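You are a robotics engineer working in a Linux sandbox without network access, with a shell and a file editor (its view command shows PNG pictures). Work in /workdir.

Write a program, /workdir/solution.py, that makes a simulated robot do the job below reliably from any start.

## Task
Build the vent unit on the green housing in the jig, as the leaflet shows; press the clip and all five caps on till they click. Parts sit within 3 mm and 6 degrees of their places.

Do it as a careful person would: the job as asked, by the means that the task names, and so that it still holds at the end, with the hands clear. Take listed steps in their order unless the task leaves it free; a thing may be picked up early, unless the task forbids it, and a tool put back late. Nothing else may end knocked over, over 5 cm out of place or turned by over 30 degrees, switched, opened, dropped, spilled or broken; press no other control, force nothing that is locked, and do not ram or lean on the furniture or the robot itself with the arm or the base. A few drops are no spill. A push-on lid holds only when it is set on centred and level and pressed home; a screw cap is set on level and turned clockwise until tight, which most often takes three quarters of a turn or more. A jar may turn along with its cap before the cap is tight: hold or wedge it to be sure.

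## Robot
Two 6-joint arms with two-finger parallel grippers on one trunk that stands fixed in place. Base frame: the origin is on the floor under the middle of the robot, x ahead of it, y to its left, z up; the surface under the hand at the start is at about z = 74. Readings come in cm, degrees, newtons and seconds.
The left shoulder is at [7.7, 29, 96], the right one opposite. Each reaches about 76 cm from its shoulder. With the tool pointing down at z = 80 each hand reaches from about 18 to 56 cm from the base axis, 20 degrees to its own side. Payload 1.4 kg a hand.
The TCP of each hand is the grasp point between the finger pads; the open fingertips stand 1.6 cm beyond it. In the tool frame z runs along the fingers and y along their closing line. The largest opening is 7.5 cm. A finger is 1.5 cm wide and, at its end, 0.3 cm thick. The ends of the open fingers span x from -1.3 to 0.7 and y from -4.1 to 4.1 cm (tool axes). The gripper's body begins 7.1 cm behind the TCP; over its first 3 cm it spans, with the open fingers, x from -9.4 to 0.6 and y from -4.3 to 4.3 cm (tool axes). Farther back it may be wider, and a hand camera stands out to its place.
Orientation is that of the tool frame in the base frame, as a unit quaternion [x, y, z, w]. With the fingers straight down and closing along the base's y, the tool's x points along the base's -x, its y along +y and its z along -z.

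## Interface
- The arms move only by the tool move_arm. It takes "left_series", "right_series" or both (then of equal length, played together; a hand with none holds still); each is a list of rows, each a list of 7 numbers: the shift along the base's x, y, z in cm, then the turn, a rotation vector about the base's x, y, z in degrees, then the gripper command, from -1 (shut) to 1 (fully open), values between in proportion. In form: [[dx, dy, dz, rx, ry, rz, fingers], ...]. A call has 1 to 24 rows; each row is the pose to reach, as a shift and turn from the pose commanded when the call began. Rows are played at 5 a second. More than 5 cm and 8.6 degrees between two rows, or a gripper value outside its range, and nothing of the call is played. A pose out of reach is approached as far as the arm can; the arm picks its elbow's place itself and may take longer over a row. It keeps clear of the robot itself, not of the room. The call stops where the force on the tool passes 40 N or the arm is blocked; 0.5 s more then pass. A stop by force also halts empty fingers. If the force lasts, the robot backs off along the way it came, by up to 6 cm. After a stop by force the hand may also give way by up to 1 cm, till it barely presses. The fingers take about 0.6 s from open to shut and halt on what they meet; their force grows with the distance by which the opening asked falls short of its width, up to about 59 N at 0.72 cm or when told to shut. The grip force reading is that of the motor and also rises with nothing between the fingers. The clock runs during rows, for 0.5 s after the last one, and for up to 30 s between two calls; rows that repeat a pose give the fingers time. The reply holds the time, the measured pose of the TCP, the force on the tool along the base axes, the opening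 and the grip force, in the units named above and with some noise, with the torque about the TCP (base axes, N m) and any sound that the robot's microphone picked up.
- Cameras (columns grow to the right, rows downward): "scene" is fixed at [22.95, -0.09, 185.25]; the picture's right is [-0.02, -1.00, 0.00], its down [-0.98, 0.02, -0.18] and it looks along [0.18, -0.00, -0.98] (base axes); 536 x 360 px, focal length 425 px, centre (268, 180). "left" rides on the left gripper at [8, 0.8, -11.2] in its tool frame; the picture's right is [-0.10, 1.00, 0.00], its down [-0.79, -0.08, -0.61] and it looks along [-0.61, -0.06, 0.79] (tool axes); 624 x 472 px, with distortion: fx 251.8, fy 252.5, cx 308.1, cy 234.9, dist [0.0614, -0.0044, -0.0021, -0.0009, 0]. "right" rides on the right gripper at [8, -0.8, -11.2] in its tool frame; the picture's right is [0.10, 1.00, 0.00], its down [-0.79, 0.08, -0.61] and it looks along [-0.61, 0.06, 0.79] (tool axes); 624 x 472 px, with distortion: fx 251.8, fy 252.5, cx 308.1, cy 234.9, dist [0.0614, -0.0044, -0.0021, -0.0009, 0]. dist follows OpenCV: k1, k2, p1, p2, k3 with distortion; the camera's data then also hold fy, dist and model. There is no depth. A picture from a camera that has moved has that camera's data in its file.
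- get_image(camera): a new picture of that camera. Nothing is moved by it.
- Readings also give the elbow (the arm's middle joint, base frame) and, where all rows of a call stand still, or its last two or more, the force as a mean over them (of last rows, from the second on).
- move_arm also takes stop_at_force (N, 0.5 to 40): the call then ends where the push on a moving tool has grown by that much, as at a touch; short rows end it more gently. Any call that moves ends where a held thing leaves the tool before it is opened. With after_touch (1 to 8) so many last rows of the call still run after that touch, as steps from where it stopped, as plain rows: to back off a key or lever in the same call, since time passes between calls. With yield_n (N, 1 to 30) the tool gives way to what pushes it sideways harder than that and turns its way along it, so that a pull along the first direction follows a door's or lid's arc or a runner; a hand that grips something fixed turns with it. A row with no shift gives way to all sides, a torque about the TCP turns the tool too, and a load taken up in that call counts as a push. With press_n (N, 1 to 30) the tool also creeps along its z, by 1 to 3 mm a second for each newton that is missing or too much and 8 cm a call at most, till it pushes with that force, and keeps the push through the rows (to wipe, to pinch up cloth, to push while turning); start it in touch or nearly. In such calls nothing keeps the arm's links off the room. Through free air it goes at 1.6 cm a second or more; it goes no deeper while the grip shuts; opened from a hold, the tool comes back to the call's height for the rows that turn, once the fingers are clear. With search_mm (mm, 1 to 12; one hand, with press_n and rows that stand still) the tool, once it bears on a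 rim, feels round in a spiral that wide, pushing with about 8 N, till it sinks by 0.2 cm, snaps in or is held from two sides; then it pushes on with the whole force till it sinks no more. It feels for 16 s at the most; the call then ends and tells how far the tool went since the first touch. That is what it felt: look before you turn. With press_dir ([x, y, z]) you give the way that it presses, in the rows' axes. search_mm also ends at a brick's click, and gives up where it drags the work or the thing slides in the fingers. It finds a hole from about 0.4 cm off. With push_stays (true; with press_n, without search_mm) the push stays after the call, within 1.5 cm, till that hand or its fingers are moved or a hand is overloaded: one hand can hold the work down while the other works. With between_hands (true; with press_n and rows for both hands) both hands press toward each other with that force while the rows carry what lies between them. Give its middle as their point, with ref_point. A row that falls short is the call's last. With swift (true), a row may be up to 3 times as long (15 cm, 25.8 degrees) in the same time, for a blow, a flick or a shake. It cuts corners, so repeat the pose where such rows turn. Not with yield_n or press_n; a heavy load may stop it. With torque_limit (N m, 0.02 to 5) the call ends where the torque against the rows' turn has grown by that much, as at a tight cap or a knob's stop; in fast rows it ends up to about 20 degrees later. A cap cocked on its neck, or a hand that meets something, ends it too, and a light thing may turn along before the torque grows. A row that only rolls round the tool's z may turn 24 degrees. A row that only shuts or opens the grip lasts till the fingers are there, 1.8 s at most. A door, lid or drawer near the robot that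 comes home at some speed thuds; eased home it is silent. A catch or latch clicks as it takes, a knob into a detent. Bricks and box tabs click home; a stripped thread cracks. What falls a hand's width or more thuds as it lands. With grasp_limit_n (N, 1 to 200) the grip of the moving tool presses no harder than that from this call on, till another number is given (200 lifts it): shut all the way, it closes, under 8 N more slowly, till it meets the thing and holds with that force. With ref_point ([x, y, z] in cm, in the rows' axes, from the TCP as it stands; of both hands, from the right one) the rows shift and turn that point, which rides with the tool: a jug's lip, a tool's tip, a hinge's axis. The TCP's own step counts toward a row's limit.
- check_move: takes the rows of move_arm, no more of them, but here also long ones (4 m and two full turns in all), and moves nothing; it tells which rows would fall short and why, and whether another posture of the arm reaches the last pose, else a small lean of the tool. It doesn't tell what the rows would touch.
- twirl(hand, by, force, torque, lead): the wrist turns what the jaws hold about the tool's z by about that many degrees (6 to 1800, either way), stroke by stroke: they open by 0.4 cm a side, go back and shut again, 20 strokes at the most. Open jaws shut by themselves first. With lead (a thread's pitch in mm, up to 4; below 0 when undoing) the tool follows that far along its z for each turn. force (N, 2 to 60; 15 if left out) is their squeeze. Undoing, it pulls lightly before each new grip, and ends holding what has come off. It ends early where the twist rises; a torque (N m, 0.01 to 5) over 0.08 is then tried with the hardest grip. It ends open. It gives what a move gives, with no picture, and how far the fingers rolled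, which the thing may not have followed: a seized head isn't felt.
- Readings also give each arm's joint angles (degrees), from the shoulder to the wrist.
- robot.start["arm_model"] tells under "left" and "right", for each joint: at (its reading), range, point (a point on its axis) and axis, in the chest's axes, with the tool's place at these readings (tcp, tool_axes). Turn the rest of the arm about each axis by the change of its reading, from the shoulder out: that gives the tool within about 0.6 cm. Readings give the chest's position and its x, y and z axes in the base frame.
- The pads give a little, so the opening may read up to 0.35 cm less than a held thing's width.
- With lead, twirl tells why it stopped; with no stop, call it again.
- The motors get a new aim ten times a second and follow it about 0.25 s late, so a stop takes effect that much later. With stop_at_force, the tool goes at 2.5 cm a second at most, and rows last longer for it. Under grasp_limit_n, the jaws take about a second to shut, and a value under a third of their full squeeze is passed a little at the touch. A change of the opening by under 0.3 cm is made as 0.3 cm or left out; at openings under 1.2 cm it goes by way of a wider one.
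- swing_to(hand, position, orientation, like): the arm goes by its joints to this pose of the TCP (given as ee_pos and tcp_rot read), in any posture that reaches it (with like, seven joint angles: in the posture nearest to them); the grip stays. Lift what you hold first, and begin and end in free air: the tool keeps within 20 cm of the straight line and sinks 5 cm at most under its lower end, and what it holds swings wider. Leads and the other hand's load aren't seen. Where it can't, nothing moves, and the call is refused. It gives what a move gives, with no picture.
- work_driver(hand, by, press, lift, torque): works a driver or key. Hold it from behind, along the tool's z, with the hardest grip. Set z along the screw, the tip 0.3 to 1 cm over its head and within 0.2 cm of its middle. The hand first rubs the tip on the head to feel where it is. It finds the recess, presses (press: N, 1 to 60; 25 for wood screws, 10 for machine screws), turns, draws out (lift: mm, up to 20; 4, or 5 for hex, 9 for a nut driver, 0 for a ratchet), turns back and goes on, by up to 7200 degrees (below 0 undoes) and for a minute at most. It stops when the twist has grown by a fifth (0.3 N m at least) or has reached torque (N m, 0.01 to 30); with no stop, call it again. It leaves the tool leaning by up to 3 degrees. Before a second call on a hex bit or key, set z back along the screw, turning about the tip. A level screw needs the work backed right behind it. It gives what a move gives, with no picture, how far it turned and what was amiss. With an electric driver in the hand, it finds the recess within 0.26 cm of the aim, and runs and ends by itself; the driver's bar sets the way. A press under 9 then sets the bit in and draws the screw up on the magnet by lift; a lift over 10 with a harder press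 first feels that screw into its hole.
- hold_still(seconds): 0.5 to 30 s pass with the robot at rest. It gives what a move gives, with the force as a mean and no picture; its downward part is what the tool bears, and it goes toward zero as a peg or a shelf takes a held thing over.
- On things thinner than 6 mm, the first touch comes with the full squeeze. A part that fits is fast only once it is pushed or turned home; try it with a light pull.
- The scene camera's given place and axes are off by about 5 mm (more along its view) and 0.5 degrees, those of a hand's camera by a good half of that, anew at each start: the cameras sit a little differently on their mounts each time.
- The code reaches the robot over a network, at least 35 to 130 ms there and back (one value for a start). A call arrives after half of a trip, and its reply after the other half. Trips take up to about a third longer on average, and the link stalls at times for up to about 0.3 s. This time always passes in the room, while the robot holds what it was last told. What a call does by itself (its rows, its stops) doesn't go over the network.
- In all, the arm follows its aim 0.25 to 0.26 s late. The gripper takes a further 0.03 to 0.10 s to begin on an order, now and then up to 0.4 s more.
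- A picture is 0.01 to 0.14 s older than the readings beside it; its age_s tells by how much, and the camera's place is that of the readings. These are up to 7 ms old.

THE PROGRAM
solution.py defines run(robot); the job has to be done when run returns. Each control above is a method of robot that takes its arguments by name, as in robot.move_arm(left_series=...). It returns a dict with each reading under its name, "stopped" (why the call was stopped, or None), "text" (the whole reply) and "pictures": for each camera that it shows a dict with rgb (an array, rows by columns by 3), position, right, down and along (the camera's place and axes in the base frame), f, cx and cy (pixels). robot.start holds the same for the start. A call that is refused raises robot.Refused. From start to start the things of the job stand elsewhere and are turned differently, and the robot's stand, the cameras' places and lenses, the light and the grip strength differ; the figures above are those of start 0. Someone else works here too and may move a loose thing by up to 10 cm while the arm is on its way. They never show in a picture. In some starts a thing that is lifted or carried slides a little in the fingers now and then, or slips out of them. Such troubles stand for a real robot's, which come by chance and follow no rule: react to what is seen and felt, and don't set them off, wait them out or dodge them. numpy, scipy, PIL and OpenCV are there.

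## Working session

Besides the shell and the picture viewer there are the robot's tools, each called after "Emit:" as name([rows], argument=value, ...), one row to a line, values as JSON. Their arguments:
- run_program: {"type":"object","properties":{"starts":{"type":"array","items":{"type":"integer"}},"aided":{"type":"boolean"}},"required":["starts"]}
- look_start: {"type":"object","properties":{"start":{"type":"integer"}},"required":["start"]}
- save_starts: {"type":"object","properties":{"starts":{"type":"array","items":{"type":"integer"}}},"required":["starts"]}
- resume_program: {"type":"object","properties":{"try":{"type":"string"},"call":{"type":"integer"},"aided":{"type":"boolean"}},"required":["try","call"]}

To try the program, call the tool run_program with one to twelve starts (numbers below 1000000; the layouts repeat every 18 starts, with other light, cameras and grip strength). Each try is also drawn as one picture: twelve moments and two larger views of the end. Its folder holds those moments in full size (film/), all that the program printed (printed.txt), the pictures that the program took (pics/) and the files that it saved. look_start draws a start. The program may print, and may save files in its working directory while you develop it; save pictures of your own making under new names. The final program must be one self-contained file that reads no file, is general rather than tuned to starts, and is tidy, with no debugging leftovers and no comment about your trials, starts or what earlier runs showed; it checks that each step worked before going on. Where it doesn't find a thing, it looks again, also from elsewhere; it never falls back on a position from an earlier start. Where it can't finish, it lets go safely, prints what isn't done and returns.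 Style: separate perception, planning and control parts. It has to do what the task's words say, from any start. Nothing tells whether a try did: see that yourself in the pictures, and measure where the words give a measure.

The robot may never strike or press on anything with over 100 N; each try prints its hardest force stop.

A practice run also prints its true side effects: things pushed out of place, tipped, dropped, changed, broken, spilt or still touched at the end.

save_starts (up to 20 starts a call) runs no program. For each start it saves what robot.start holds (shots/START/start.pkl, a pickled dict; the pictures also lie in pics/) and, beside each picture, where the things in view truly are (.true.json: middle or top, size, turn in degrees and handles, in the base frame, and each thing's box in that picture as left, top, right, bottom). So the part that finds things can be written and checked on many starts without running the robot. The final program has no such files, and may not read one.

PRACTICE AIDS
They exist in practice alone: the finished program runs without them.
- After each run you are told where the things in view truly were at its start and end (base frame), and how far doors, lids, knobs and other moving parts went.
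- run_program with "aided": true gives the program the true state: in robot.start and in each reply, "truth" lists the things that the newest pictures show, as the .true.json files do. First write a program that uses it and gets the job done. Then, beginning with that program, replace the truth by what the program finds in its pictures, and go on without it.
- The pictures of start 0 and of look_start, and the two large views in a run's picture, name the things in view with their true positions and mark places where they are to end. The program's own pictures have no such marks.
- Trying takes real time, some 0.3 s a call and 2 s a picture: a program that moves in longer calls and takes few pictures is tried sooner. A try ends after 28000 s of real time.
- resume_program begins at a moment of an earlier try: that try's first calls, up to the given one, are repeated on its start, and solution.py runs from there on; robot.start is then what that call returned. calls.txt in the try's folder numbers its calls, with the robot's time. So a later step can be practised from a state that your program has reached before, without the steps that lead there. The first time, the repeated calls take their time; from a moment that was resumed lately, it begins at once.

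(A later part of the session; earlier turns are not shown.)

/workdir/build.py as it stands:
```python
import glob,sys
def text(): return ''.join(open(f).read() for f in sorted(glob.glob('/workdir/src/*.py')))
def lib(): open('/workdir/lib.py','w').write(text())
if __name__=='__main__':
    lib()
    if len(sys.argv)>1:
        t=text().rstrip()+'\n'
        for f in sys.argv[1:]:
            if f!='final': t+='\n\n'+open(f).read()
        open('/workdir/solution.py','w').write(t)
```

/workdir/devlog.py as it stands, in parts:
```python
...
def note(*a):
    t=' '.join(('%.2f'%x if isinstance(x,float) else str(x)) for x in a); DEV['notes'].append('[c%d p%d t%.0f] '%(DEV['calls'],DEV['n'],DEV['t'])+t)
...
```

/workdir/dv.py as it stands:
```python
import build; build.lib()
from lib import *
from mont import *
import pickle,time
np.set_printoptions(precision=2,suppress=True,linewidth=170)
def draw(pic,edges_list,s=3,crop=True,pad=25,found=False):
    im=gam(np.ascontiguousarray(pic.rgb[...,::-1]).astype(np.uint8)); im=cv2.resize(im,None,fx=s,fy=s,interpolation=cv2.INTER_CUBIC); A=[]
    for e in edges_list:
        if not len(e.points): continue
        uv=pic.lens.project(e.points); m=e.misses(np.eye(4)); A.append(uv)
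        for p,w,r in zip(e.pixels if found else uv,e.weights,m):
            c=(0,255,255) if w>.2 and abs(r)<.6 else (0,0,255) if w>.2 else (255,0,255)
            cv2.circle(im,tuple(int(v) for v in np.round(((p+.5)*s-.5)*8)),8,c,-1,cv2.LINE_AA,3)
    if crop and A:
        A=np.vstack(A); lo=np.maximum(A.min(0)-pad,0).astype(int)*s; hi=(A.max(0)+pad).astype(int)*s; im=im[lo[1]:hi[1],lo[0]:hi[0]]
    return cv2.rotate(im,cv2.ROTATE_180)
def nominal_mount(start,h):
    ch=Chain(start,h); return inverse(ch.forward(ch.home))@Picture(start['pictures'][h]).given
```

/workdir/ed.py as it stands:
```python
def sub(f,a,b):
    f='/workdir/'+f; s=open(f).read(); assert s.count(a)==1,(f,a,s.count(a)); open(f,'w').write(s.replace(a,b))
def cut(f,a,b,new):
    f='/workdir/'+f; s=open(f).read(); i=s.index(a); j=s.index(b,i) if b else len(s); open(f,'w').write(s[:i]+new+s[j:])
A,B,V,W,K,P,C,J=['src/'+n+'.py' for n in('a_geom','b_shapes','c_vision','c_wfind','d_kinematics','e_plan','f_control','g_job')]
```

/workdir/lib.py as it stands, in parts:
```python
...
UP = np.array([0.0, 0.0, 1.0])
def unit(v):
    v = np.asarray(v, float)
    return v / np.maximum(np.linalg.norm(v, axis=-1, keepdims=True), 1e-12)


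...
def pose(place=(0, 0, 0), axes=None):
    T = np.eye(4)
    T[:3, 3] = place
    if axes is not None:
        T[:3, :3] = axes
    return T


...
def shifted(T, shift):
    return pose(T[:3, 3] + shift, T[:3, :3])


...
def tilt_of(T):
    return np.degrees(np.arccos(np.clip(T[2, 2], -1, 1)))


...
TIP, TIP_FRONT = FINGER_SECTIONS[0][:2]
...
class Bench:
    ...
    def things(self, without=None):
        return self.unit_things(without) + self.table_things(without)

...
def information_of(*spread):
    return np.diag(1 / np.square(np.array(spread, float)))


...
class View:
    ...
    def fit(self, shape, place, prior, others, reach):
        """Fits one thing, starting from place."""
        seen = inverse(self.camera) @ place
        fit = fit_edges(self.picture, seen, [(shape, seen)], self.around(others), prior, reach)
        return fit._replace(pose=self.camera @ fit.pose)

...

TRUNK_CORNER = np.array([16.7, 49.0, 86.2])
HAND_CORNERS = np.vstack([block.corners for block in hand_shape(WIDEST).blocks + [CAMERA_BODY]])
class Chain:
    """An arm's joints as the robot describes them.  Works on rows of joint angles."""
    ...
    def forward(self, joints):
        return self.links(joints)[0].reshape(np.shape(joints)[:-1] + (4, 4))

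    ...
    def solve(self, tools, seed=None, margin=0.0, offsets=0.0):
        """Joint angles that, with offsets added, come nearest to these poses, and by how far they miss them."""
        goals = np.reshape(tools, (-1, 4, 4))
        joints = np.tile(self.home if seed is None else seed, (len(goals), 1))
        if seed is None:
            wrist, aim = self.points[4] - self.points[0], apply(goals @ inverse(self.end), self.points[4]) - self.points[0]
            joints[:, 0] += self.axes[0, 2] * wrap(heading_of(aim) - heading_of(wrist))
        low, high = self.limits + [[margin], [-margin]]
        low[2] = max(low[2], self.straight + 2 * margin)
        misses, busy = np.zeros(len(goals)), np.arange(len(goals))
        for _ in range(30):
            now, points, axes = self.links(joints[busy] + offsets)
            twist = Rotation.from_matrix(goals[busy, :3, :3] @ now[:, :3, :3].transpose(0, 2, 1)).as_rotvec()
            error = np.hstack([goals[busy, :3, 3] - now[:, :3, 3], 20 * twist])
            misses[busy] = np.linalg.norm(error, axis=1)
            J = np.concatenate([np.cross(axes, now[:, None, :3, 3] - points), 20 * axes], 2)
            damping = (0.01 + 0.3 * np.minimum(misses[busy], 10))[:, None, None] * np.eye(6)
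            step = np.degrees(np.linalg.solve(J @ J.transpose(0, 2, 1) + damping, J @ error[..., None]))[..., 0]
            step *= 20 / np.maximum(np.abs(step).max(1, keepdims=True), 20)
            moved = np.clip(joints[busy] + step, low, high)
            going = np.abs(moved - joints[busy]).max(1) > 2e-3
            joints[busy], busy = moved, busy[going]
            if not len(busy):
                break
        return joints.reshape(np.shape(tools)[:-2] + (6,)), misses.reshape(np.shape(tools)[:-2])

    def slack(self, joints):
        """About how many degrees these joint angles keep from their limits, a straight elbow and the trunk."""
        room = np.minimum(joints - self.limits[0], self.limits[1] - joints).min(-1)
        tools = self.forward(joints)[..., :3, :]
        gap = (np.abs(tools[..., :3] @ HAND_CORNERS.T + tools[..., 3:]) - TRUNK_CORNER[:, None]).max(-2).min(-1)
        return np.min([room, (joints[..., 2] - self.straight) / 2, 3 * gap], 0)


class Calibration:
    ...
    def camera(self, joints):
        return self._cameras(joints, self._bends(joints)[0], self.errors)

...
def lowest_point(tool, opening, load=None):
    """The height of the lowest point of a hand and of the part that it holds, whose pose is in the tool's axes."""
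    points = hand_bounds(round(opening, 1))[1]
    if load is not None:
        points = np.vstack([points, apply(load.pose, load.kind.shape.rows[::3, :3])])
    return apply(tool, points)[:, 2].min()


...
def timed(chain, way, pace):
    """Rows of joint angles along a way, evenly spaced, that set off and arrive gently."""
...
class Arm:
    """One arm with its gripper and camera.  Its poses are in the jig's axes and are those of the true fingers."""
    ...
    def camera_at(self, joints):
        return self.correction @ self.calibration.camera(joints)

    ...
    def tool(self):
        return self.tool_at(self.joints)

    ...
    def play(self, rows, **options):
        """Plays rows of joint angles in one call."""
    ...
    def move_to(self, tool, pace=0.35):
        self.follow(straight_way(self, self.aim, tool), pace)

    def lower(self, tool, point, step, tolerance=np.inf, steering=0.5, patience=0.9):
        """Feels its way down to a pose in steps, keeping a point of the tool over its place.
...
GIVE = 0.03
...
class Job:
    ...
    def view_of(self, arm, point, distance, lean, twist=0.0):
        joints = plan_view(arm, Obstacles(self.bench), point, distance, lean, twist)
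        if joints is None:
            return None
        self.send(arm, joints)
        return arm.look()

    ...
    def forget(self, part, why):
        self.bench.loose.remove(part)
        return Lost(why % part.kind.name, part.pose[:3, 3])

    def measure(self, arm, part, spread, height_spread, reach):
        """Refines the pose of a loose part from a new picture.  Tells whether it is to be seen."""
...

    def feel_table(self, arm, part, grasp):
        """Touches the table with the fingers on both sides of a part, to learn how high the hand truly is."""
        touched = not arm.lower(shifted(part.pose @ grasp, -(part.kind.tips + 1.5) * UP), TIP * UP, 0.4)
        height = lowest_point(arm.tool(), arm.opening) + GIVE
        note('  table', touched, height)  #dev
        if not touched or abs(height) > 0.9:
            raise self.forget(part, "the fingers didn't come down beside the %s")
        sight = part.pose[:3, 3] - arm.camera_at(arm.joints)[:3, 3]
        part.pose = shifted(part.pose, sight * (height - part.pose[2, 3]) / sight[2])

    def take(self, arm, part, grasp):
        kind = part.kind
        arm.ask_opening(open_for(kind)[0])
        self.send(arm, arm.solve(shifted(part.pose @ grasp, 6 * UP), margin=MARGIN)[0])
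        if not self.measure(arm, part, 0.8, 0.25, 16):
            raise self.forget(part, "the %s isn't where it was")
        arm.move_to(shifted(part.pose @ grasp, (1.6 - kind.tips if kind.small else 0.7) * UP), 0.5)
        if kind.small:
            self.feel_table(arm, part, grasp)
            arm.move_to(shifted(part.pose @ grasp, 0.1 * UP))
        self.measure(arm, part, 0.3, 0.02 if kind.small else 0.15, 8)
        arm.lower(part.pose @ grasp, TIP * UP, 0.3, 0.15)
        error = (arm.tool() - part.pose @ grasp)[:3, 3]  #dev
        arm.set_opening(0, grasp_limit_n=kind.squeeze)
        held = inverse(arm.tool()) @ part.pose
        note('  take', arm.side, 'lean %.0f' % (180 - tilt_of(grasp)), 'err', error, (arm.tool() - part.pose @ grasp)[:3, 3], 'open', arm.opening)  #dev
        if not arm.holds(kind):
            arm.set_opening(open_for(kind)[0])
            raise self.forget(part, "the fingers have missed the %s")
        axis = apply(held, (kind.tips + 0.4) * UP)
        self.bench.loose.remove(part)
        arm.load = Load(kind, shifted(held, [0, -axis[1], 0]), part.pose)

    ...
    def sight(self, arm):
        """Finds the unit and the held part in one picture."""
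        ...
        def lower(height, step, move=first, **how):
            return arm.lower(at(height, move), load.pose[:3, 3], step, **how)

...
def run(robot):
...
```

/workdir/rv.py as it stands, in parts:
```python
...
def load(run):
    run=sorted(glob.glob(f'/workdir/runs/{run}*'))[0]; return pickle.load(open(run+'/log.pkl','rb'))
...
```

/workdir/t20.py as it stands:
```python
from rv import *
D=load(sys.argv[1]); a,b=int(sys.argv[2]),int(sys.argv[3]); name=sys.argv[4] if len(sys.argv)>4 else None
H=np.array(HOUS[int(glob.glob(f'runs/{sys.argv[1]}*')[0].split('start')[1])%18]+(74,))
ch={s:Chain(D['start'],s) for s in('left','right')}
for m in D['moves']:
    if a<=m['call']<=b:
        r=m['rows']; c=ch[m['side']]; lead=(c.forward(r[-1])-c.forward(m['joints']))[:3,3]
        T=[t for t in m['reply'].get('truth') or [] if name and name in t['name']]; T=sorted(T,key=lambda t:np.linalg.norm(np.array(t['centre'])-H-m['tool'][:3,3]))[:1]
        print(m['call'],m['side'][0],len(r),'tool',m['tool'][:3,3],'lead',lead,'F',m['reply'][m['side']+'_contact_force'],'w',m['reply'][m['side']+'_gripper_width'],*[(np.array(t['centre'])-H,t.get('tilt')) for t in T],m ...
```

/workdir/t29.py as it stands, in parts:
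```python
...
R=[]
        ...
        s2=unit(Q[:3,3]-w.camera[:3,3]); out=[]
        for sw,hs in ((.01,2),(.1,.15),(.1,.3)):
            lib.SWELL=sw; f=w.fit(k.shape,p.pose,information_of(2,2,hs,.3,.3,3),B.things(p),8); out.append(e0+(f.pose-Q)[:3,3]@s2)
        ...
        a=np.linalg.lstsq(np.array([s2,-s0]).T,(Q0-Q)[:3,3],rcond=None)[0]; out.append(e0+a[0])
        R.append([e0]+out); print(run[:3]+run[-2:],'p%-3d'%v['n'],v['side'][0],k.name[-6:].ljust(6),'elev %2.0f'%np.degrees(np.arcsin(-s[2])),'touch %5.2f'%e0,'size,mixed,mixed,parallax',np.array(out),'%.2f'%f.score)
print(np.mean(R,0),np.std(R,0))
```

```bash
cd /workdir && python3 t20.py 023 764 822 "corner cap" | cut -c1-200; python3 - <<'E'
from rv import *
D=load('023')
for m in D['moves']:
    if m['call'] in (765,767,776,777,783,796,800): print(m['call'],m['joints'],'\n   aim',m['rows'][-1],'lean',180-tilt_of(m['tool']), 'cam',(m['tool']@D['cal']['right'][2])[:3,3])
c=Chain(D['start'],'right'); print(c.limits,c.straight)
E
ls runs/023_start22 runs/023_start22/film; sed -n 777p runs/023_start22/calls.txt | cut -c1-300
```

```text
764 r 8 tool [-5.57 -5.64 11.17] lead [0.02 0.02 0.21] F [-3.0, -2.0, 0.9] w 2.48 (array([-5.7, -5.7,  5.8]), 0)  
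765 r 12 tool [ 15.52 -20.09   7.75] lead [-0.01 -0.04 -0.02] F [4.5, 0.6, -0.8] w 3.58 (array([ 16.2, -19.9,   0.7]), 0)  
767 r 7 tool [ 15.92 -20.2    3.48] lead [-0.04 -0.09 -0.26] F [-2.0, -1.2, -0.3] w 3.58 (array([ 16.2, -19.9,   0.7]), 0)  
768 r 2 tool [ 15.93 -20.25   3.27] lead [-0.09 -0.09 -0.44] F [-0.5, 0.2, 1.0] w 3.58 (array([ 16.2, -19.9,   0.7]), 0)  
769 r 2 tool [ 15.93 -20.28   2.87] lead [-0.12 -0.09 -0.45] F [1.0, 0.2, 0.8] w 3.58 (array([ 16.2, -19.9,   0.7]), 0)  
770 r 2 tool [ 15.87 -20.25   2.48] lead [-0.1  -0.13 -0.45] F [-0.4, 0.1, 0.5] w 3.58 (array([ 16.2, -19.9,   0.7]), 0)  
771 r 2 tool [ 15.95 -20.3    2.3 ] lead [-0.19 -0.1  -0.68] F [-0.2, 0.9, 1.0] w 3.58 (array([ 16.2, -19.9,   0.7]), 0)  
772 r 2 tool [ 15.78 -20.32   1.58] lead [-0.06 -0.08 -0.35] F [0.7, 0.3, 0.1] w 3.58 (array([ 16.2, -19.9,   0.7]), 0)  
773 r 2 tool [ 15.8  -20.34   1.33] lead [-0.03 -0.04 -0.5 ] F [-2.1, -0.9, 0.2] w 3.58 (array([ 16.2, -19.9,   0.7]), 0)  
774 r 2 tool [ 15.91 -20.29   1.31] lead [-0.12 -0.07 -0.89] F [-2.1, -0.6, 1.2] w 3.58 (array([ 16.2, -19.9,   0.7]), 0)  
775 r 2 tool [ 16.07 -20.25   1.26] lead [-0.3  -0.11 -1.25] F [0.0, -0.3, 1.4] w 3.58 (array([ 16.2, -19.9,   0.7]), 0)  
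776 r 2 tool [ 16.21 -20.23   1.23] lead [-0.55 -0.15 -1.64] F [-0.2, 0.3, 4.2] w 3.58 (array([ 16.2, -19.9,   0.7]), 0)  
779 r 23 tool [ 18.96 -19.8    3.42] lead [-1.04  0.04 -1.72] F [2.7, 1.6, -0.6] w 3.58 (array([ 16.2, -19.9,   0.7]), 0)  stopped in row 21 (right hand): the force on the tool passed its limit at 40 
780 r 7 tool [ 18.81 -19.74   6.14] lead [ 0.16 -0.06  0.29] F [-4.8, -0.5, 0.0] w 3.58 (array([ 16.2, -19.9,   0.7]), 0)  
782 r 11 tool [ 17.18 -19.96   5.8 ] lead [0.36 0.1  1.99] F [6.8, 1.3, -1.0] w 3.58 (array([ 16.2, -19.9,   0.7]), 0)  
785 r 11 tool [ 15.95 -20.19   2.37] lead [0.16 0.03 0.7 ] F [2.7, 0.2, 0.2] w 3.58 (array([ 16.2, -19.9,   0.7]), 0)  
786 r 2 tool [ 16.07 -20.11   2.53] lead [ 0.15 -0.02  0.15] F [-4.1, 0.0, 0.4] w 3.58 (array([ 16.2, -19.9,   0.7]), 0)  
787 r 2 tool [ 16.24 -20.28   2.52] lead [ 0.02  0.14 -0.26] F [-6.4, 0.1, 1.0] w 3.58 (array([ 16.2, -19.9,   0.7]), 0)  
788 r 2 tool [ 16.25 -20.11   2.26] lead [-0.05  0.03 -0.39] F [-1.4, 0.1, 1.2] w 3.58 (array([ 16.2, -19.9,   0.7]), 0)  
789 r 2 tool [ 16.31 -20.21   1.94] lead [-0.16  0.11 -0.49] F [-2.4, -1.5, 1.2] w 3.58 (array([ 16.2, -19.9,   0.7]), 0)  
790 r 2 tool [ 16.2  -20.07   1.53] lead [-0.14  0.   -0.47] F [-2.0, 0.4, 0.9] w 3.58 (array([ 16.2, -19.9,   0.7]), 0)  
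791 r 2 tool [ 16.21 -20.17   1.21] lead [-0.19  0.07 -0.56] F [-3.3, -0.8, 1.6] w 3.58 (array([ 16.2, -19.9,   0.7]), 0)  
792 r 2 tool [ 16.3  -20.17   1.26] lead [-0.32  0.08 -1.02] F [2.0, -0.1, -0.5] w 3.58 (array([ 16.2, -19.9,   0.7]), 0)  
793 r 2 tool [ 16.41 -20.07   1.2 ] lead [-0.51 -0.01 -1.37] F [0.3, 1.1, 4.1] w 3.58 (array([ 16.2, -19.9,   0.7]), 0)  
794 r 2 tool [ 16.47 -19.91   1.08] lead [-0.72 -0.21 -1.67] F [-2.6, -0.5, 4.8] w 3.58 (array([ 16.2, -19.9,   0.7]), 0)  
795 r 14 tool [ 18.28 -19.73   1.47] lead [-0.1   0.11 -0.33] F [-4.4, -1.5, 2.1] w 3.58 (array([ 16.2, -19.9,   0.7]), 0)  
798 r 13 tool [ 20.03 -19.5    3.81] lead [-0.85  0.1  -2.24] F [-1.6, 0.3, -0.8] w 3.58 (array([ 16.2, -19.9,   0.7]), 0)  stopped in row 11 (right hand): the force on the tool passed its limit at 40
799 r 7 tool [ 20.27 -19.57   7.37] lead [-0.22  0.08 -0.57] F [-6.5, -0.5, -0.3] w 3.58 (array([ 16.2, -19.9,   0.7]), 0)  
802 r 15 tool [ 16.99 -20.16   1.88] lead [2.06 0.33 5.88] F [0.2, -0.3, -0.6] w 3.58 (array([ 16.2, -19.9,   0.7]), 0)  stopped in row 5 (right hand): the force on the tool passed its limit at 40 N (
803 r 6 tool [ 17.18 -20.08   5.35] lead [-0.17 -0.08 -0.49] F [-7.2, -1.1, -0.1] w 3.58 (array([ 16.2, -19.9,   0.7]), 0)  
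806 r 15 tool [ 13.94 -20.56   2.15] lead [4.93 0.68 5.96] F [-2.2, 0.1, 1.2] w 3.58 (array([ 16.2, -19.9,   0.7]), 0)  stopped in row 5 (right hand): the force on the tool passed its limit at 40 N (t
807 r 9 tool [ 12.28 -20.75   2.81] lead [1.7  0.17 2.5 ] F [-33.2, -4.9, 0.9] w 3.58 (array([ 16.2, -19.9,   0.7]), 0)  
811 r 23 tool [  7.85 -21.45   1.74] lead [10.87  1.52  7.02] F [3.1, 0.3, -1.5] w 3.58 (array([ 16.2, -19.9,   0.7]), 0)  stopped in row 9 (right hand): the force on the tool passed its limit at 40 N
812 r 8 tool [  6.46 -21.73   2.8 ] lead [1.46 0.27 2.08] F [-15.0, -1.7, 0.2] w 3.58 (array([ 16.2, -19.9,   0.7]), 0)  
816 r 18 tool [  2.08 -22.41   2.51] lead [16.62  2.46  6.87] F [-2.5, -0.6, 1.5] w 3.58 (array([ 16.2, -19.9,   0.7]), 0)  stopped in row 7 (right hand): the force on the tool passed its limit at 40 
819 r 10 tool [  0.04 -22.75   2.82] lead [2.15 0.33 2.93] F [5.9, 0.9, 1.8] w 3.58 (array([ 16.2, -19.9,   0.7]), 0)  stopped in row 8 (right hand): the force on the tool passed its limit at 40 N (th
822 r 18 tool [ -0.78 -22.94   2.9 ] lead [-7.07 -7.91 16.15] F [6.0, 0.6, 3.4] w 3.58 (array([ 16.2, -19.9,   0.7]), 0)  stopped in row 6 (right hand): the force on the tool passed its limit at 40 N 
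765 [ 9.64 65.82 48.52 13.22 89.75 -3.74] 
   aim [ 9.56 65.9  48.32 13.48 89.63 -3.5 ] lean 46.54147200289415 cam [  2.92 -23.42   9.37]
767 [ 9.5  70.99 47.95  8.77 89.72 -3.7 ] 
   aim [ 9.44 71.35 47.57  9.14 89.73 -3.84] lean 46.36977194236303 cam [  3.32 -23.49   5.14]
776 [ 9.44 73.39 48.96  4.28 89.72 -3.7 ] 
   aim [ 9.36 74.49 49.64  3.91 89.49 -4.07] lean 47.43579714481456 cam [  3.58 -23.52   2.65]
[[-148.  -88.    2.  -88.    2. -118.]
 [ 173.  118.  175.   88.  178.  118.]] 13.774632896926207
runs/023_start22:
calls.txt
film
film.png
log.pkl
notes.txt
pics
printed.txt
solution.py

runs/023_start22/film:
00_308s.png
01_341s.png
02_400s.png
03_444s.png
04_497s.png
05_590s.png
06_656s.png
07_768s.png
08_856s.png
09_949s.png
10_1112s.png
11_1192s.png
777 1111.8 s move_arm
```

View /workdir/runs/023_start22/film.png

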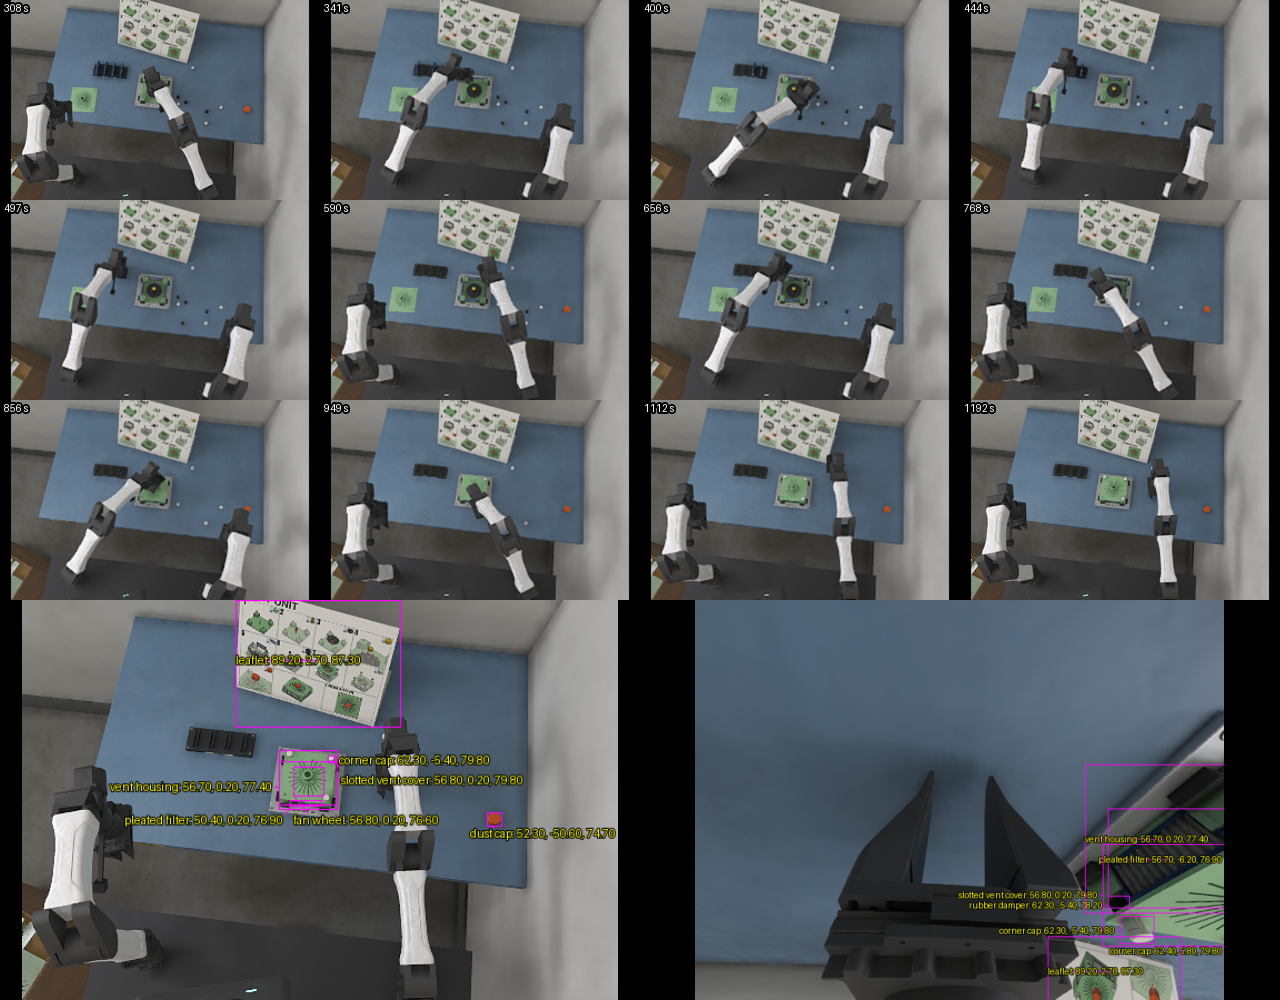

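```bash
cd /workdir && python3 - <<'E'
from rv import *
D=load('023')
for m in D['moves']:
    if m['call']>=776: print(m['call'],'from',m['before'][0],'to',m['joints'],'aim',m['rows'][-1],'lean %.0f'%(180-tilt_of(m['tool'])), 'min j3 %.1f'%m['rows'][:,2].min())
print([m for m in D['moves'] if m['call']==802][0]['rows'])
print([m for m in D['moves'] if m['call']==811][0]['reply']['text'])
E
```

```text
776 from [ 9.43 73.23 48.97  4.86 89.67 -3.72] to [ 9.44 73.39 48.96  4.28 89.72 -3.7 ] aim [ 9.36 74.49 49.64  3.91 89.49 -4.07] lean 47 min j3 49.2
779 from [ 9.44 73.39 48.96  4.28 89.72 -3.7 ] to [ 9.45 80.33 31.87 10.76 89.87 -3.92] aim [ 9.6  85.75 21.25 21.04 89.85 -3.73] lean 51 min j3 21.1
780 from [ 9.45 80.33 31.87 10.76 89.87 -3.92] to [ 9.52 77.69 30.93 14.55 89.93 -3.92] aim [ 9.43 78.23 29.31 15.42 89.86 -3.93] lean 51 min j3 29.1
782 from [ 9.46 77.49 30.9  14.6  89.87 -3.92] to [ 9.53 73.03 39.3  13.9  89.8  -3.79] aim [ 9.56 70.72 40.84 12.53 89.83 -3.73] lean 48 min j3 24.7
785 from [ 9.53 72.92 39.77 13.65 89.8  -3.79] to [ 9.55 69.6  55.16  0.07 89.85 -3.77] aim [ 9.54 68.86 55.51 -0.29 89.81 -3.74] lean 49 min j3 41.5
786 from [ 9.55 69.6  55.16  0.07 89.85 -3.77] to [ 9.6  69.57 55.09 -0.22 89.88 -3.71] aim [ 9.55 69.64 54.88 -0.44 89.81 -3.74] lean 50 min j3 54.9
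787 from [ 9.6  69.57 55.09 -0.22 89.88 -3.71] to [ 9.42 69.79 54.86 -0.52 89.82 -3.79] aim [ 9.52 70.19 54.7  -0.82 89.79 -3.77] lean 50 min j3 54.7
788 from [ 9.42 69.79 54.86 -0.52 89.82 -3.79] to [ 9.58 70.2  54.68 -0.8  89.88 -3.72] aim [ 9.59 70.52 54.99 -1.44 89.8  -3.75] lean 50 min j3 54.8
789 from [ 9.58 70.2  54.68 -0.8  89.88 -3.72] to [ 9.48 70.47 55.09 -1.79 89.85 -3.77] aim [ 9.58 70.79 55.4  -2.12 89.78 -3.77] lean 50 min j3 55.2
790 from [ 9.48 70.47 55.09 -1.79 89.85 -3.77] to [ 9.62 70.7  55.6  -2.51 89.89 -3.72] aim [ 9.62 71.01 55.91 -2.86 89.79 -3.76] lean 50 min j3 55.7
791 from [ 9.62 70.7  55.6  -2.51 89.89 -3.72] to [ 9.54 71.01 55.79 -3.1  89.92 -3.72] aim [ 9.59 71.39 56.12 -3.44 89.77 -3.78] lean 50 min j3 56.0
792 from [ 9.54 71.01 55.79 -3.1  89.92 -3.72] to [ 9.53 70.97 56.   -3.68 89.92 -3.73] aim [ 9.61 71.78 56.28 -4.   89.74 -3.8 ] lean 51 min j3 56.2
793 from [ 9.53 70.97 56.   -3.68 89.92 -3.73] to [ 9.6  71.13 56.19 -4.51 89.91 -3.71] aim [ 9.62 72.03 56.76 -4.72 89.72 -3.82] lean 51 min j3 56.5
794 from [ 9.6  71.13 56.19 -4.51 89.91 -3.71] to [ 9.75 71.23 56.59 -5.52 90.01 -3.69] aim [ 9.61 72.09 57.63 -5.65 89.7  -3.84] lean 52 min j3 57.2
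795 from [ 9.75 71.23 56.59 -5.52 90.01 -3.69] to [ 9.63 79.31 38.02  6.31 89.99 -3.75] aim [ 9.71 79.77 37.53  6.75 89.9  -3.67] lean 50 min j3 37.5
798 from [ 9.63 79.31 38.02  6.31 89.99 -3.75] to [ 9.64 80.83 32.33  6.13 90.29 -3.89] aim [ 9.74 86.65 22.07 15.33 89.97 -3.61] lean 55 min j3 21.9
799 from [ 9.64 80.83 32.33  6.13 90.29 -3.89] to [ 9.51 78.24 29.98 10.36 90.18 -3.87] aim [ 9.62 78.34 30.56 10.39 90.28 -3.9 ] lean 55 min j3 30.4
802 from [ 9.51 78.24 29.98 10.36 90.18 -3.87] to [ 9.49 79.91 32.77 16.16 90.1  -3.92] aim [  5.84  79.85  24.76  17.86  70.78 -18.12] lean 45 min j3 16.0
803 from [ 9.49 79.91 32.77 16.16 90.1  -3.92] to [ 9.51 77.19 30.81 20.12 90.07 -3.92] aim [ 9.48 77.72 30.38 20.74 90.09 -3.93] lean 46 min j3 30.2
806 from [ 9.51 77.19 30.81 20.12 90.07 -3.92] to [ 9.6  78.12 31.66 27.54 90.1  -3.9 ] aim [  5.84  79.85  24.76  17.86  70.78 -18.12] lean 37 min j3 16.7
807 from [ 9.6  78.12 31.66 27.54 90.1  -3.9 ] to [ 9.7  75.46 34.08 31.5  90.14 -3.91] aim [ 9.58 77.42 26.27 33.63 90.09 -3.92] lean 33 min j3 26.1
811 from [ 9.59 75.49 35.82 31.53 90.14 -3.92] to [ 9.73 75.41 33.47 43.35 89.99 -4.  ] aim [  5.84  79.85  24.76  17.86  70.78 -18.12] lean 22 min j3 15.8
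812 from [ 9.73 75.41 33.47 43.35 89.99 -4.  ] to [ 9.72 73.91 33.6  47.8  90.08 -4.09] aim [ 9.71 75.35 26.77 50.11 89.98 -4.02] lean 19 min j3 26.6
816 from [ 9.67 75.57 32.08 49.59 89.99 -4.03] to [ 9.79 74.16 33.22 58.55 90.01 -4.01] aim [  5.84  79.85  24.76  17.86  70.78 -18.12] lean 8 min j3 15.8
819 from [ 9.79 74.16 33.22 58.55 90.01 -4.01] to [ 9.81 75.51 30.22 65.53 89.98 -4.07] aim [ 9.77 75.17 24.33 66.41 90.01 -4.03] lean 3 min j3 24.1
822 from [ 9.81 75.51 30.22 65.53 89.98 -4.07] to [ 9.79 74.51 32.3  66.19 90.11 -3.92] aim [ 0.97 45.17 51.34 78.52 89.98 -3.52] lean 1 min j3 15.8
[[  9.5   78.1   29.27  11.21  90.18  -3.88]
 [  9.49  77.97  26.38  14.23  90.17  -3.88]
 [  9.49  78.86  22.04  17.68  90.16  -3.88]
 [  9.48  80.76  17.7   21.68  90.16  -3.89]
 [  9.26  80.23  18.64  24.34  89.03  -4.71]
 [  8.28  79.49  19.78  25.82  83.84  -8.49]
 [  7.05  79.3   19.78  27.05  77.38 -13.21]
 [  6.04  79.63  18.72  27.7   71.99 -17.15]
 [  5.82  82.11  15.98  26.27  70.78 -18.12]
 [  5.83  84.7   16.08  27.08  70.79 -18.11]
 [  5.83  81.12  20.42  21.59  70.78 -18.12]
 [  5.83  80.14  23.31  19.01  70.78 -18.12]
 [  5.84  79.5   24.96  17.64  70.78 -18.13]
 [  5.84  79.5   24.96  17.64  70.78 -18.13]
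 [  5.84  79.85  24.76  17.86  70.78 -18.12]]
t: 1170.3
left_ee_pos: [26.73, 36.59, 97.63]
left_tcp_rot: [-0.144, 0.99, -0.007, -0.01]
left_contact_force: [-1.0, 0.6, 0.2]
left_moment: [-0.03, -0.03, 0.03]
left_gripper_width: 2.5
left_gripper_force: 0.0
left_joint angles: [-17.8, -1.2, 0.0, 106.8, 75.6, 89.3, -1.4]
left_elbow: [7.4, 30.4, 122.39]
right_ee_pos: [65.39, -20.14, 77.56]
right_tcp_rot: [-0.116, 0.963, 0.012, 0.244]
right_contact_force: [3.1, 0.3, -1.5]
right_moment: [-0.03, 0.05, 0.08]
right_gripper_width: 3.58
right_gripper_force: 0.1
right_joint angles: [9.7, 75.3, 0.0, 32.7, 43.7, 90.1, -4.0]
right_elbow: [33.1, -25.29, 102.7]
right joints allow a turn about the tool's z of: [120.0, -110.0]
chest position: [0.0, 0.01, 96.0]
chest axes: [[1.0, 0.0, 0.0], [0.0, 1.0, 0.0], [0.0, 0.0, 1.0]]
stops so far: 5, the hardest at 40 N
stopped in row 9 (right hand): the force on the tool passed its limit at 40 N (the readings are from after the stop); the commanded pose is now the measured one
```

```bash
cd /workdir && python3 - <<'E'
t=open('/workdir/t29.py').read()
a=t.index("        for sw,hs in"); b=t.index("        R.append")
t=t[:a]+'''        w0=view_of(u0); f1=[f for f in D['fits'] if f['n']==u0['n']][0]; Q0=w0.camera@f1['pose']; s0=unit(Q0[:3,3]+k.height/2*UP-w0.camera[:3,3])
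        h=Q[2,3]-(.05 if int(run[:3])<23 else 0); A=pose(Q0[:3,3]+s0*(h-Q0[2,3])/s0[2]); out.append(e0+(A-Q)[:3,3]@s2)
        for xy,hs in ((.3,.02),(.2,.1),(.12,.1),(.2,.2)):
            f=w.fit(k.shape,A,information_of(xy,xy,hs,.3,.3,3),B.things(p),8); out.append(e0+(f.pose-Q)[:3,3]@s2)
'''+t[b:]
t=t.replace("size,mixed,mixed,parallax","first ray, refits")
open('/workdir/t30.py','w').write(t)
E
python3 t30.py 016 017 019 020 021_start18 021_start22 022 023
```

```text
01616 p10  l e clip elev 58 touch  0.15 first ray, refits [0.24 0.21 0.27 0.27 0.37] 0.86
01717 p5   l e clip elev 57 touch -0.17 first ray, refits [-0.08 -0.11 -0.06 -0.06  0.01] 0.84
01717 p37  l damper elev 58 touch -0.06 first ray, refits [ 0.02 -0.   -0.03 -0.02 -0.07] 0.88
01717 p45  l damper elev 55 touch -0.16 first ray, refits [-0.38 -0.1  -0.21 -0.33 -0.37] 0.88
01717 p51  r damper elev 51 touch -0.13 first ray, refits [-0.01 -0.06 -0.06 -0.04 -0.07] 0.86
01717 p57  r damper elev 32 touch -0.45 first ray, refits [-0.39 -0.34 -0.39 -0.4  -0.42] 0.81
01919 p15  l damper elev 57 touch -0.14 first ray, refits [-0.04 -0.08 -0.1  -0.08 -0.15] 0.86
01919 p21  l damper elev 51 touch -0.39 first ray, refits [-0.29 -0.32 -0.32 -0.31 -0.34] 0.87
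01919 p29  r damper elev 45 touch -0.22 first ray, refits [-0.06 -0.14 -0.12 -0.08 -0.09] 0.82
01919 p35  r damper elev 28 touch -0.40 first ray, refits [-0.26 -0.27 -0.27 -0.27 -0.27] 0.84
01919 p49  l er cap elev 52 touch -0.02 first ray, refits [0.02 0.05 0.05 0.04 0.05] 1.00
01919 p57  l er cap elev 57 touch -0.07 first ray, refits [-0.08 -0.01 -0.01 -0.04 -0.02] 0.93
01919 p63  r er cap elev 44 touch -0.18 first ray, refits [-0.1  -0.1  -0.08 -0.08 -0.05] 0.84
01919 p69  r er cap elev 28 touch -0.26 first ray, refits [-0.16 -0.13 -0.15 -0.15 -0.15] 0.85
01919 p77  l st cap elev 44 touch -0.23 first ray, refits [-0.14 -0.15 -0.12 -0.12 -0.1 ] 0.90
02020 p3   l er cap elev 51 touch -0.07 first ray, refits [-0.   -0.    0.01  0.01  0.02] 0.93
02020 p10  l er cap elev 57 touch  0.23 first ray, refits [0.26 0.3  0.29 0.28 0.29] 0.95
02020 p15  r er cap elev 45 touch -0.05 first ray, refits [-0.08  0.02 -0.02 -0.06 -0.06] 0.84
02020 p22  l er cap elev 57 touch -0.05 first ray, refits [-0.02  0.01  0.02  0.    0.03] 0.96
02020 p27  l st cap elev 44 touch -0.41 first ray, refits [-0.33 -0.33 -0.32 -0.33 -0.32] 0.93
02118 p20  r s bush elev 31 touch -0.03 first ray, refits [0.28 0.06 0.11 0.22 0.13] 0.91
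02122 p25  r s bush elev 32 touch  0.10 first ray, refits [0.39 0.27 0.39 0.41 0.45] 0.91
02122 p37  r e clip elev 25 touch  0.02 first ray, refits [0.23 0.13 0.15 0.2  0.16] 0.98
02222 p30  r damper elev 21 touch  0.13 first ray, refits [0.23 0.28 0.13 0.17 0.09] 0.67
02222 p36  l damper elev 21 touch -0.43 first ray, refits [-0.18 -0.25 -0.21 -0.19 -0.2 ] 0.88
02222 p50  l damper elev 20 touch -0.62 first ray, refits [-0.43 -0.45 -0.46 -0.44 -0.46] 0.85
02222 p65  l damper elev 22 touch -0.38 first ray, refits [-0.17 -0.21 -0.21 -0.19 -0.21] 0.85
02222 p80  l damper elev 22 touch -0.37 first ray, refits [-0.11 -0.19 -0.15 -0.12 -0.14] 0.89
02222 p95  l damper elev 21 touch -0.36 first ray, refits [-0.29 -0.19 -0.28 -0.29 -0.31] 0.90
02222 p110 l damper elev 21 touch -0.35 first ray, refits [-0.18 -0.17 -0.2  -0.19 -0.2 ] 0.88
02323 p3   l damper elev 21 touch -0.21 first ray, refits [-0.24 -0.21 -0.26 -0.25 -0.27] 0.85
02323 p10  r damper elev 43 touch  0.29 first ray, refits [0.35 0.29 0.26 0.29 0.23] 0.80
02323 p16  r damper elev 30 touch -0.14 first ray, refits [-0.03 -0.14 -0.14 -0.08 -0.13] 0.80
02323 p30  r er cap elev 20 touch  0.58 first ray, refits [0.68 0.54 0.56 0.63 0.56] 0.89
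02323 p37  l er cap elev 21 touch -0.02 first ray, refits [-0.04 -0.02 -0.02 -0.03 -0.02] 0.89
02323 p43  r er cap elev 45 touch  0.22 first ray, refits [0.36 0.22 0.27 0.33 0.33] 0.60
[-0.13 -0.03 -0.04 -0.05 -0.04 -0.05] [0.24 0.25 0.21 0.22 0.24 0.24]
```

```bash
cd /workdir && cat t14.py; python3 - <<'E'
from rv import *
for run in ('019','020','021_start18','021_start22','022','023'):
    D=load(run); R=[]
    for m in D['moves']:
        if m['call']<777 or run!='023': R.append((m['rows'][:,2].min()-13.8,m['joints'][2]-13.8,np.linalg.norm(m['reply'][m['side']+'_contact_force']),m['call']))
    R=np.array(R)
    for lo,hi in((0,12),(12,16),(16,20),(20,25),(25,32),(32,50)):
        s=R[(R[:,0]>=lo)&(R[:,0]<hi)]
        if len(s): print(run,lo,hi,len(s),'F max %.0f'%s[:,2].max(),'calls',s[:6,3].astype(int),s[:6,1])
E
```

```text
from rv import *
import json
class FakeArm(Arm):
    def __init__(s,st,side,H):
        s.side=side; s.chain=Chain(st,side); s.mount=nominal_mount(st,side); s.calibration=Calibration(s.chain,pose([-H[0],-H[1],-74]),s.mount); s.correction=np.eye(4); s.joints=s.aim=s.chain.home; s.opening=7.5; s.load=None
nm={'brass bush':BUSH,'fan wheel':FAN,'pleated filter':FILTER,'rubber damper':DAMPER,'slotted vent cover':COVER,'spindle clip':CLIP,'corner cap':CAP,'dust cap':DUST_CAP}
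for s in map(int,sys.argv[1:]):
    st=pickle.load(open(f'shots/{s}/start.pkl','rb')); H=HOUS[s]; B=Bench(); B.rack=pose([9,25.95,0])
    B.loose=[Part(nm[t['name']],flat_pose([t['centre'][0]-H[0],t['centre'][1]-H[1],1.2 if 'filter' in t['name'] else 0],t['yaw'])) for t in json.load(open(f'shots/{s}/pics/000_scene.true.json'))['things']]
    B.off_table=np.array([(-21,y) for y in range(-60,60)])
    arms=[FakeArm(st,h,H) for h in('left','right')]; o=[]; t=time.time()
    for seat in SEATS:
        if not B.loose_of(seat.kind): continue
        for k in range(3):
            tr=plan_transfer(arms,B,seat)
            if tr is None: part=B.loose_of(seat.kind)[0]; o.append('NONE-%s%s'%(seat.kind.name.split()[-1],part.pose[:2,3].round())); break
            part=tr.part; i=tr.seat
            o.append('%s%s%.0f/%.0f%s'%(seat.kind.name.split()[-1][:3],tr.arm.side[0].upper(),180-tilt_of(tr.grasp),tr.cost,'>' if not i else 't%.0f'%tilt_of(tr.place) if tilt_of(tr.place)>1 else '+%.1f'%(tr.place-seat.pose)[2,3] if (tr.place-seat.pose)[2,3]>.1 else ''))
            if i: break
            part.pose=tr.place
        B.loose.remove(part); B.fitted.append(Part(seat.kind,seat.pose))
    print(s,' '.join(o),'%.0fs'%(time.time()-t),flush=True)
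019 32 50 162 F max 25 calls [259 261 267 293 295 297] [44.02 51.29 88.69 36.38 43.26 44.39]
020 32 50 49 F max 11 calls [690 692 693 694 695 696] [44.79 43.93 44.08 45.39 45.67 46.49]
021_start18 20 25 57 F max 8 calls [ 10  12  25  28 116 118] [23.4  57.78 19.14 32.63 24.37 25.69]
021_start18 25 32 47 F max 6 calls [  4   8  82  84  91 121] [32.7  30.76 29.76 35.67 50.66 25.65]
021_start18 32 50 38 F max 6 calls [ 6 21 23 30 32 34] [44.18 37.48 74.89 43.78 33.62 57.93]
021_start22 0 12 4 F max 4 calls [247 249 356 358] [ 3.   18.5   3.72 21.07]
021_start22 12 16 3 F max 4 calls [ 8 10 27] [16.18 16.77 15.82]
021_start22 16 20 8 F max 6 calls [ 12  25  29 243 245 251] [70.32 18.6  65.83 16.61 18.62 22.87]
021_start22 20 25 7 F max 7 calls [ 23  82 241 253 305 349] [24.61 27.8  23.9  66.2  28.32 21.87]
021_start22 25 32 45 F max 7 calls [ 84 119 146 200 203 215] [ 35.88  33.31 102.22  32.12  32.8   29.89]
021_start22 32 50 115 F max 8 calls [ 6 85 86 87 88 89] [44.37 35.59 35.31 35.73 36.72 36.89]
022 0 12 6 F max 4 calls [ 480  482  484  485 1541 1542] [11.4  25.23  9.4  31.23 10.81 30.11]
022 12 16 3 F max 2 calls [ 364  366 1539] [13.9  92.78 25.16]
022 16 20 3 F max 6 calls [ 231  233 1537] [18.02 61.33 15.83]
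022 20 25 2 F max 3 calls [317 319] [24.41 31.8 ]
022 25 32 30 F max 8 calls [201 218 227 228 229 331] [34.3  32.18 31.78 33.09 28.38 46.6 ]
022 32 50 926 F max 10 calls [191 203 204 205 206 208] [97.24 33.36 34.1  33.48 33.49 33.63]
023 25 32 20 F max 8 calls [431 446 459 461 571 572] [31.89 33.83 29.79 92.   28.71 28.38]
023 32 50 166 F max 12 calls [411 429 432 433 434 435] [96.64 34.53 32.79 33.04 33.31 34.88]
```

```bash
cd /workdir && cat > e4.py <<'E'
from ed import *
sub(K,'''TRUNK_CORNER =''','''# An elbow is kept bent by this much: near a straight one the force readings run wild.
LEAST_BEND = 15.0
TRUNK_CORNER =''')
sub(K,'self.straight + 2 * margin)','self.straight + LEAST_BEND)')
sub(K,'(joints[..., 2] - self.straight) / 2, 3 * gap]','joints[..., 2] - self.straight - LEAST_BEND, 3 * gap]')
cut(J,'    def feel_table(self','    def take(self','''    def feel_table(self, arm, part, grasp):
        """Touches the table with the fingers on both sides of a part, and tells at what height they meet it."""
        touched = not arm.lower(shifted(part.pose @ grasp, -(part.kind.tips + 1.5) * UP), TIP * UP, 0.4)
        height = lowest_point(arm.tool(), arm.opening) + GIVE
        note('  table', touched, height)  #dev
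        if not touched or abs(height) > 0.9:
            raise self.forget(part, "the fingers didn't come down beside the %s")
        return height

''')
sub(J,'''        arm.move_to(shifted(part.pose @ grasp, (1.6''','''        sight = (part.pose - arm.camera_at(arm.joints))[:3, 3]
        arm.move_to(shifted(part.pose @ grasp, (1.6''')
sub(J,'''            self.feel_table(arm, part, grasp)
''','''            part.pose = shifted(part.pose, sight * (self.feel_table(arm, part, grasp) - part.pose[2, 3]) / sight[2])
''')
sub(J,"self.measure(arm, part, 0.3, 0.02 if kind.small else 0.15, 8)","self.measure(arm, part, 0.2 if kind.small else 0.3, 0.1 if kind.small else 0.15, 8)")
E
python3 e4.py; python3 -c "import build; build.lib()"; (python3 t14.py 0 1 2 3 4 5 6 7 8 > v/a.txt &  python3 t14.py 9 10 11 12 13 14 15 16 17 > v/b.txt; wait); cat v/a.txt v/b.txt
```

```text
0 busL14/3 wheR32/6 cliL42/8> cliL21/4 filL27/9t10 filL21/5 filL21/4 filL21/4 damR32/7+0.5 damL27/5 damR14/5 damR0/1> damL0/4 covL21/3 capR32/6 capL21/4 capR14/3 capR27/5 16s
1 busL0/2 wheR27/5 cliL14/4 filL7/3 filL7/2 filL7/2 filL7/3 damL0/4 damR0/2> damL0/3 damR14/5 damR0/2> damL0/3 covL0/2 capL7/2 capL14/3 capL14/3 capL7/3 9s
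2 busL0/2 wheL21/3 cliL21/4 filL7/3 filL7/2 filL7/2 filL7/3 damL7/4 damL14/4 damR14/5 damR7/2> damL0/3 covL0/2 capL7/2 capR7/2> capL7/2 capR14/3 capR14/2> capL0/2 13s
3 busR27/5 wheR32/5 cliR27/6 filL27/9t10 filL21/5 filL21/4 filL21/4 damR32/7+0.5 damL27/5 damR21/5+1.0 damR42/8> damL0/3 covL21/3 capR32/6 capL27/5 capR14/3 capR32/5 15s
4 busL32/5 wheR32/5 cliR32/6 filL37/15t18 filL42/9 filL32/6 filL32/7 damR37/8+0.5 damL37/8+0.5 damR14/5 damR27/6 covL32/5 capR37/7 capL42/8 capR21/3 capR50/10> capL21/3 16s
5 busR27/5 wheL14/3 cliR27/6 filL27/9t10 filL21/5 filL21/4 filL21/4 damR32/7+0.5 damL27/6 damR14/4 damR27/6 covL21/3 capR32/6 capL21/4 capR14/3 capR0/1> capL7/2 15s
6 busL27/4 wheL7/2 cliR0/1> cliL7/3 filL7/3 filL7/2 filL7/2 filL7/3 damL0/4 damL7/4+0.5 damR14/5 damL21/5 covL0/2 capL7/2 capL21/4 capR14/3 capL27/5 10s
7 busL14/3 wheR37/6 cliR14/2> cliL14/3 filL21/8t10 filL21/4 filL21/4 filL21/5 damL27/7+1.0 damL21/5+0.5 damR21/5+1.0 damR32/5> damL0/3 covL14/2 capL27/5 capL27/5 capR21/4 capR0/1> capL7/2 16s
8 busL14/3 wheR37/6 cliL21/5 filL21/8t10 filL21/4 filL21/4 filL21/5 damL27/7+1.0 damL21/5+0.5 damR21/5+1.0 damR7/2> damL0/3 covL14/2 capL27/5 capL21/4 capR21/4 capR27/4> capL7/2 15s
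9 busR27/5 wheR27/5 cliR7/2> cliL0/3 filL7/3 filL7/2 filL7/2 filL7/3 damL0/4 damL21/5+0.5 damR14/5 damR42/8> damL0/3 covL0/2 capL7/3 capL14/4 capR14/3 capL27/5 13s
10 busL14/3 wheR37/7 cliL21/4 filL21/8t10 filL21/4 filL21/4 filL21/5 damL27/7+1.0 damL21/5+0.5 damR21/5+1.0 damR14/3> damL0/3 covL14/2 capL37/6 capR14/2> capL21/4 capR21/4 capR27/4> capL7/2 15s
11 busL21/3 wheR42/8> wheL14/3 cliL21/4 filL27/9t10 filL21/5 filL21/4 filL21/4 damR32/7+0.5 damL32/7+0.5 damR21/5+1.0 damR14/3> damL0/3 covL21/3 capR32/6 capL21/4 capR14/3 capR37/6> capL7/2 17s
12 busR21/4 wheR21/4 cliL37/7 filL32/10t10 filL32/6 filL21/4 filL21/5 damR27/6 damL27/6 damR7/4 damR21/4 covL21/4 capR27/5 capL27/5 capR7/2 capR21/4 13s
13 busR21/4 wheR32/5 cliL27/6 filL32/10t10 filL32/6 filL21/4 filL21/5 damR27/6 damL32/7+0.5 damR7/4 damR21/4 covL21/4 capR27/5 capL27/5 capR7/2 capL14/3 12s
14 busR27/5 wheL21/3 cliR0/2> cliL7/3 filL7/3 filL7/2 filL7/2 filL7/3 damL7/4 damL0/3 damR14/5 damR7/1> damL0/3 covL0/2 capL7/2 capL0/3 capR14/3 capL14/3 11s
15 busL7/2 wheL7/2 cliR27/4> cliL7/3 filL14/4 filL14/3 filL14/3 filL14/4 damL14/5 damR7/2> damL7/4 damR37/7> damL0/3 damL32/6> damL0/3 covL7/2 capL14/3 capL27/5 capR21/4 capR7/2> capL0/2 17s
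16 busL21/3 wheR32/6 NONE-clip[ 26. -36.] filL27/9t10 filL21/5 filL21/4 filL21/5 damR32/7+0.5 damR7/2> damL27/5 damR14/4 damR14/3> damL0/3 covL21/3 capR32/6 capL21/4 capR14/3 capR27/5 19s
17 busR14/2> busL14/2 wheR14/2> wheL14/3 cliR0/1> cliL14/3 filL21/7t6 filL21/4 filL21/4 filL27/6 damL27/6+1.0 damL21/5+0.5 damR27/4> damL7/3+0.5 damR7/2> damL0/3 covL14/2 capL27/4 capR7/1> capL21/3 capR27/5 capR42/8> capL0/2 23s
```

```bash
cd /workdir && cat > x_bend.py <<'E'
np.set_printoptions(precision=1, suppress=True, linewidth=170)
def note(*a): pass
def run(robot):
    for side,j1 in (('right',0),('left',0)):
        arm=Arm(robot,side); st=arm.chain.straight
        def go(q,pace):
            rows=timed(arm.chain,np.vstack([arm.aim,np.linspace(arm.aim,q,12)]),pace)
            for some in np.array_split(rows,-(-len(rows)//24)): r=arm.play(some)
            return r
        for bend,pace in ((40,1),(25,.3),(20,.3),(16,.3),(13,.3),(10,.3),(8,.3),(6,.3),(30,.3),(13,1),(30,1),(10,1),(40,1)):
            q=np.array([j1,72-(bend-10)/2,st+bend,25-(bend-10)/2,90,0]); r=go(q,pace)
            print(side,bend,pace,'got %.1f'%(arm.joints[2]-st),'err',arm.joints-q,'F',r[side+'_contact_force'],r[side+'_ee_pos'],(r['stopped'] or '')[:30], 'REACH' if 'out of reach' in r['text'] else '')
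        go(arm.chain.home+[0,-10,0,0,0,0],1)
E
python3 build.py x_bend.py; python3 - <<'E'
from rv import *
st=pickle.load(open('shots/4/start.pkl','rb')); c=Chain(st,'right')
for b in (40,10): print(c.forward(np.array([0,72-(b-10)/2,c.straight+b,25-(b-10)/2,90,0]))[:3,2:].T)
print(c.points,c.straight)
E
```

```text
[[  0.86  -0.    -0.51]
 [ 73.57 -30.02  91.23]]
[[  0.86  -0.    -0.51]
 [ 76.48 -30.02  91.59]]
[[  5.99 -30.    91.9 ]
 [  7.96 -29.68  95.99]
 [  9.62 -29.42 122.34]
 [ 34.49 -25.46 123.73]
 [ 38.48 -24.84 116.38]
 [ 34.62 -25.42 112.8 ]] 13.757631789478381
```

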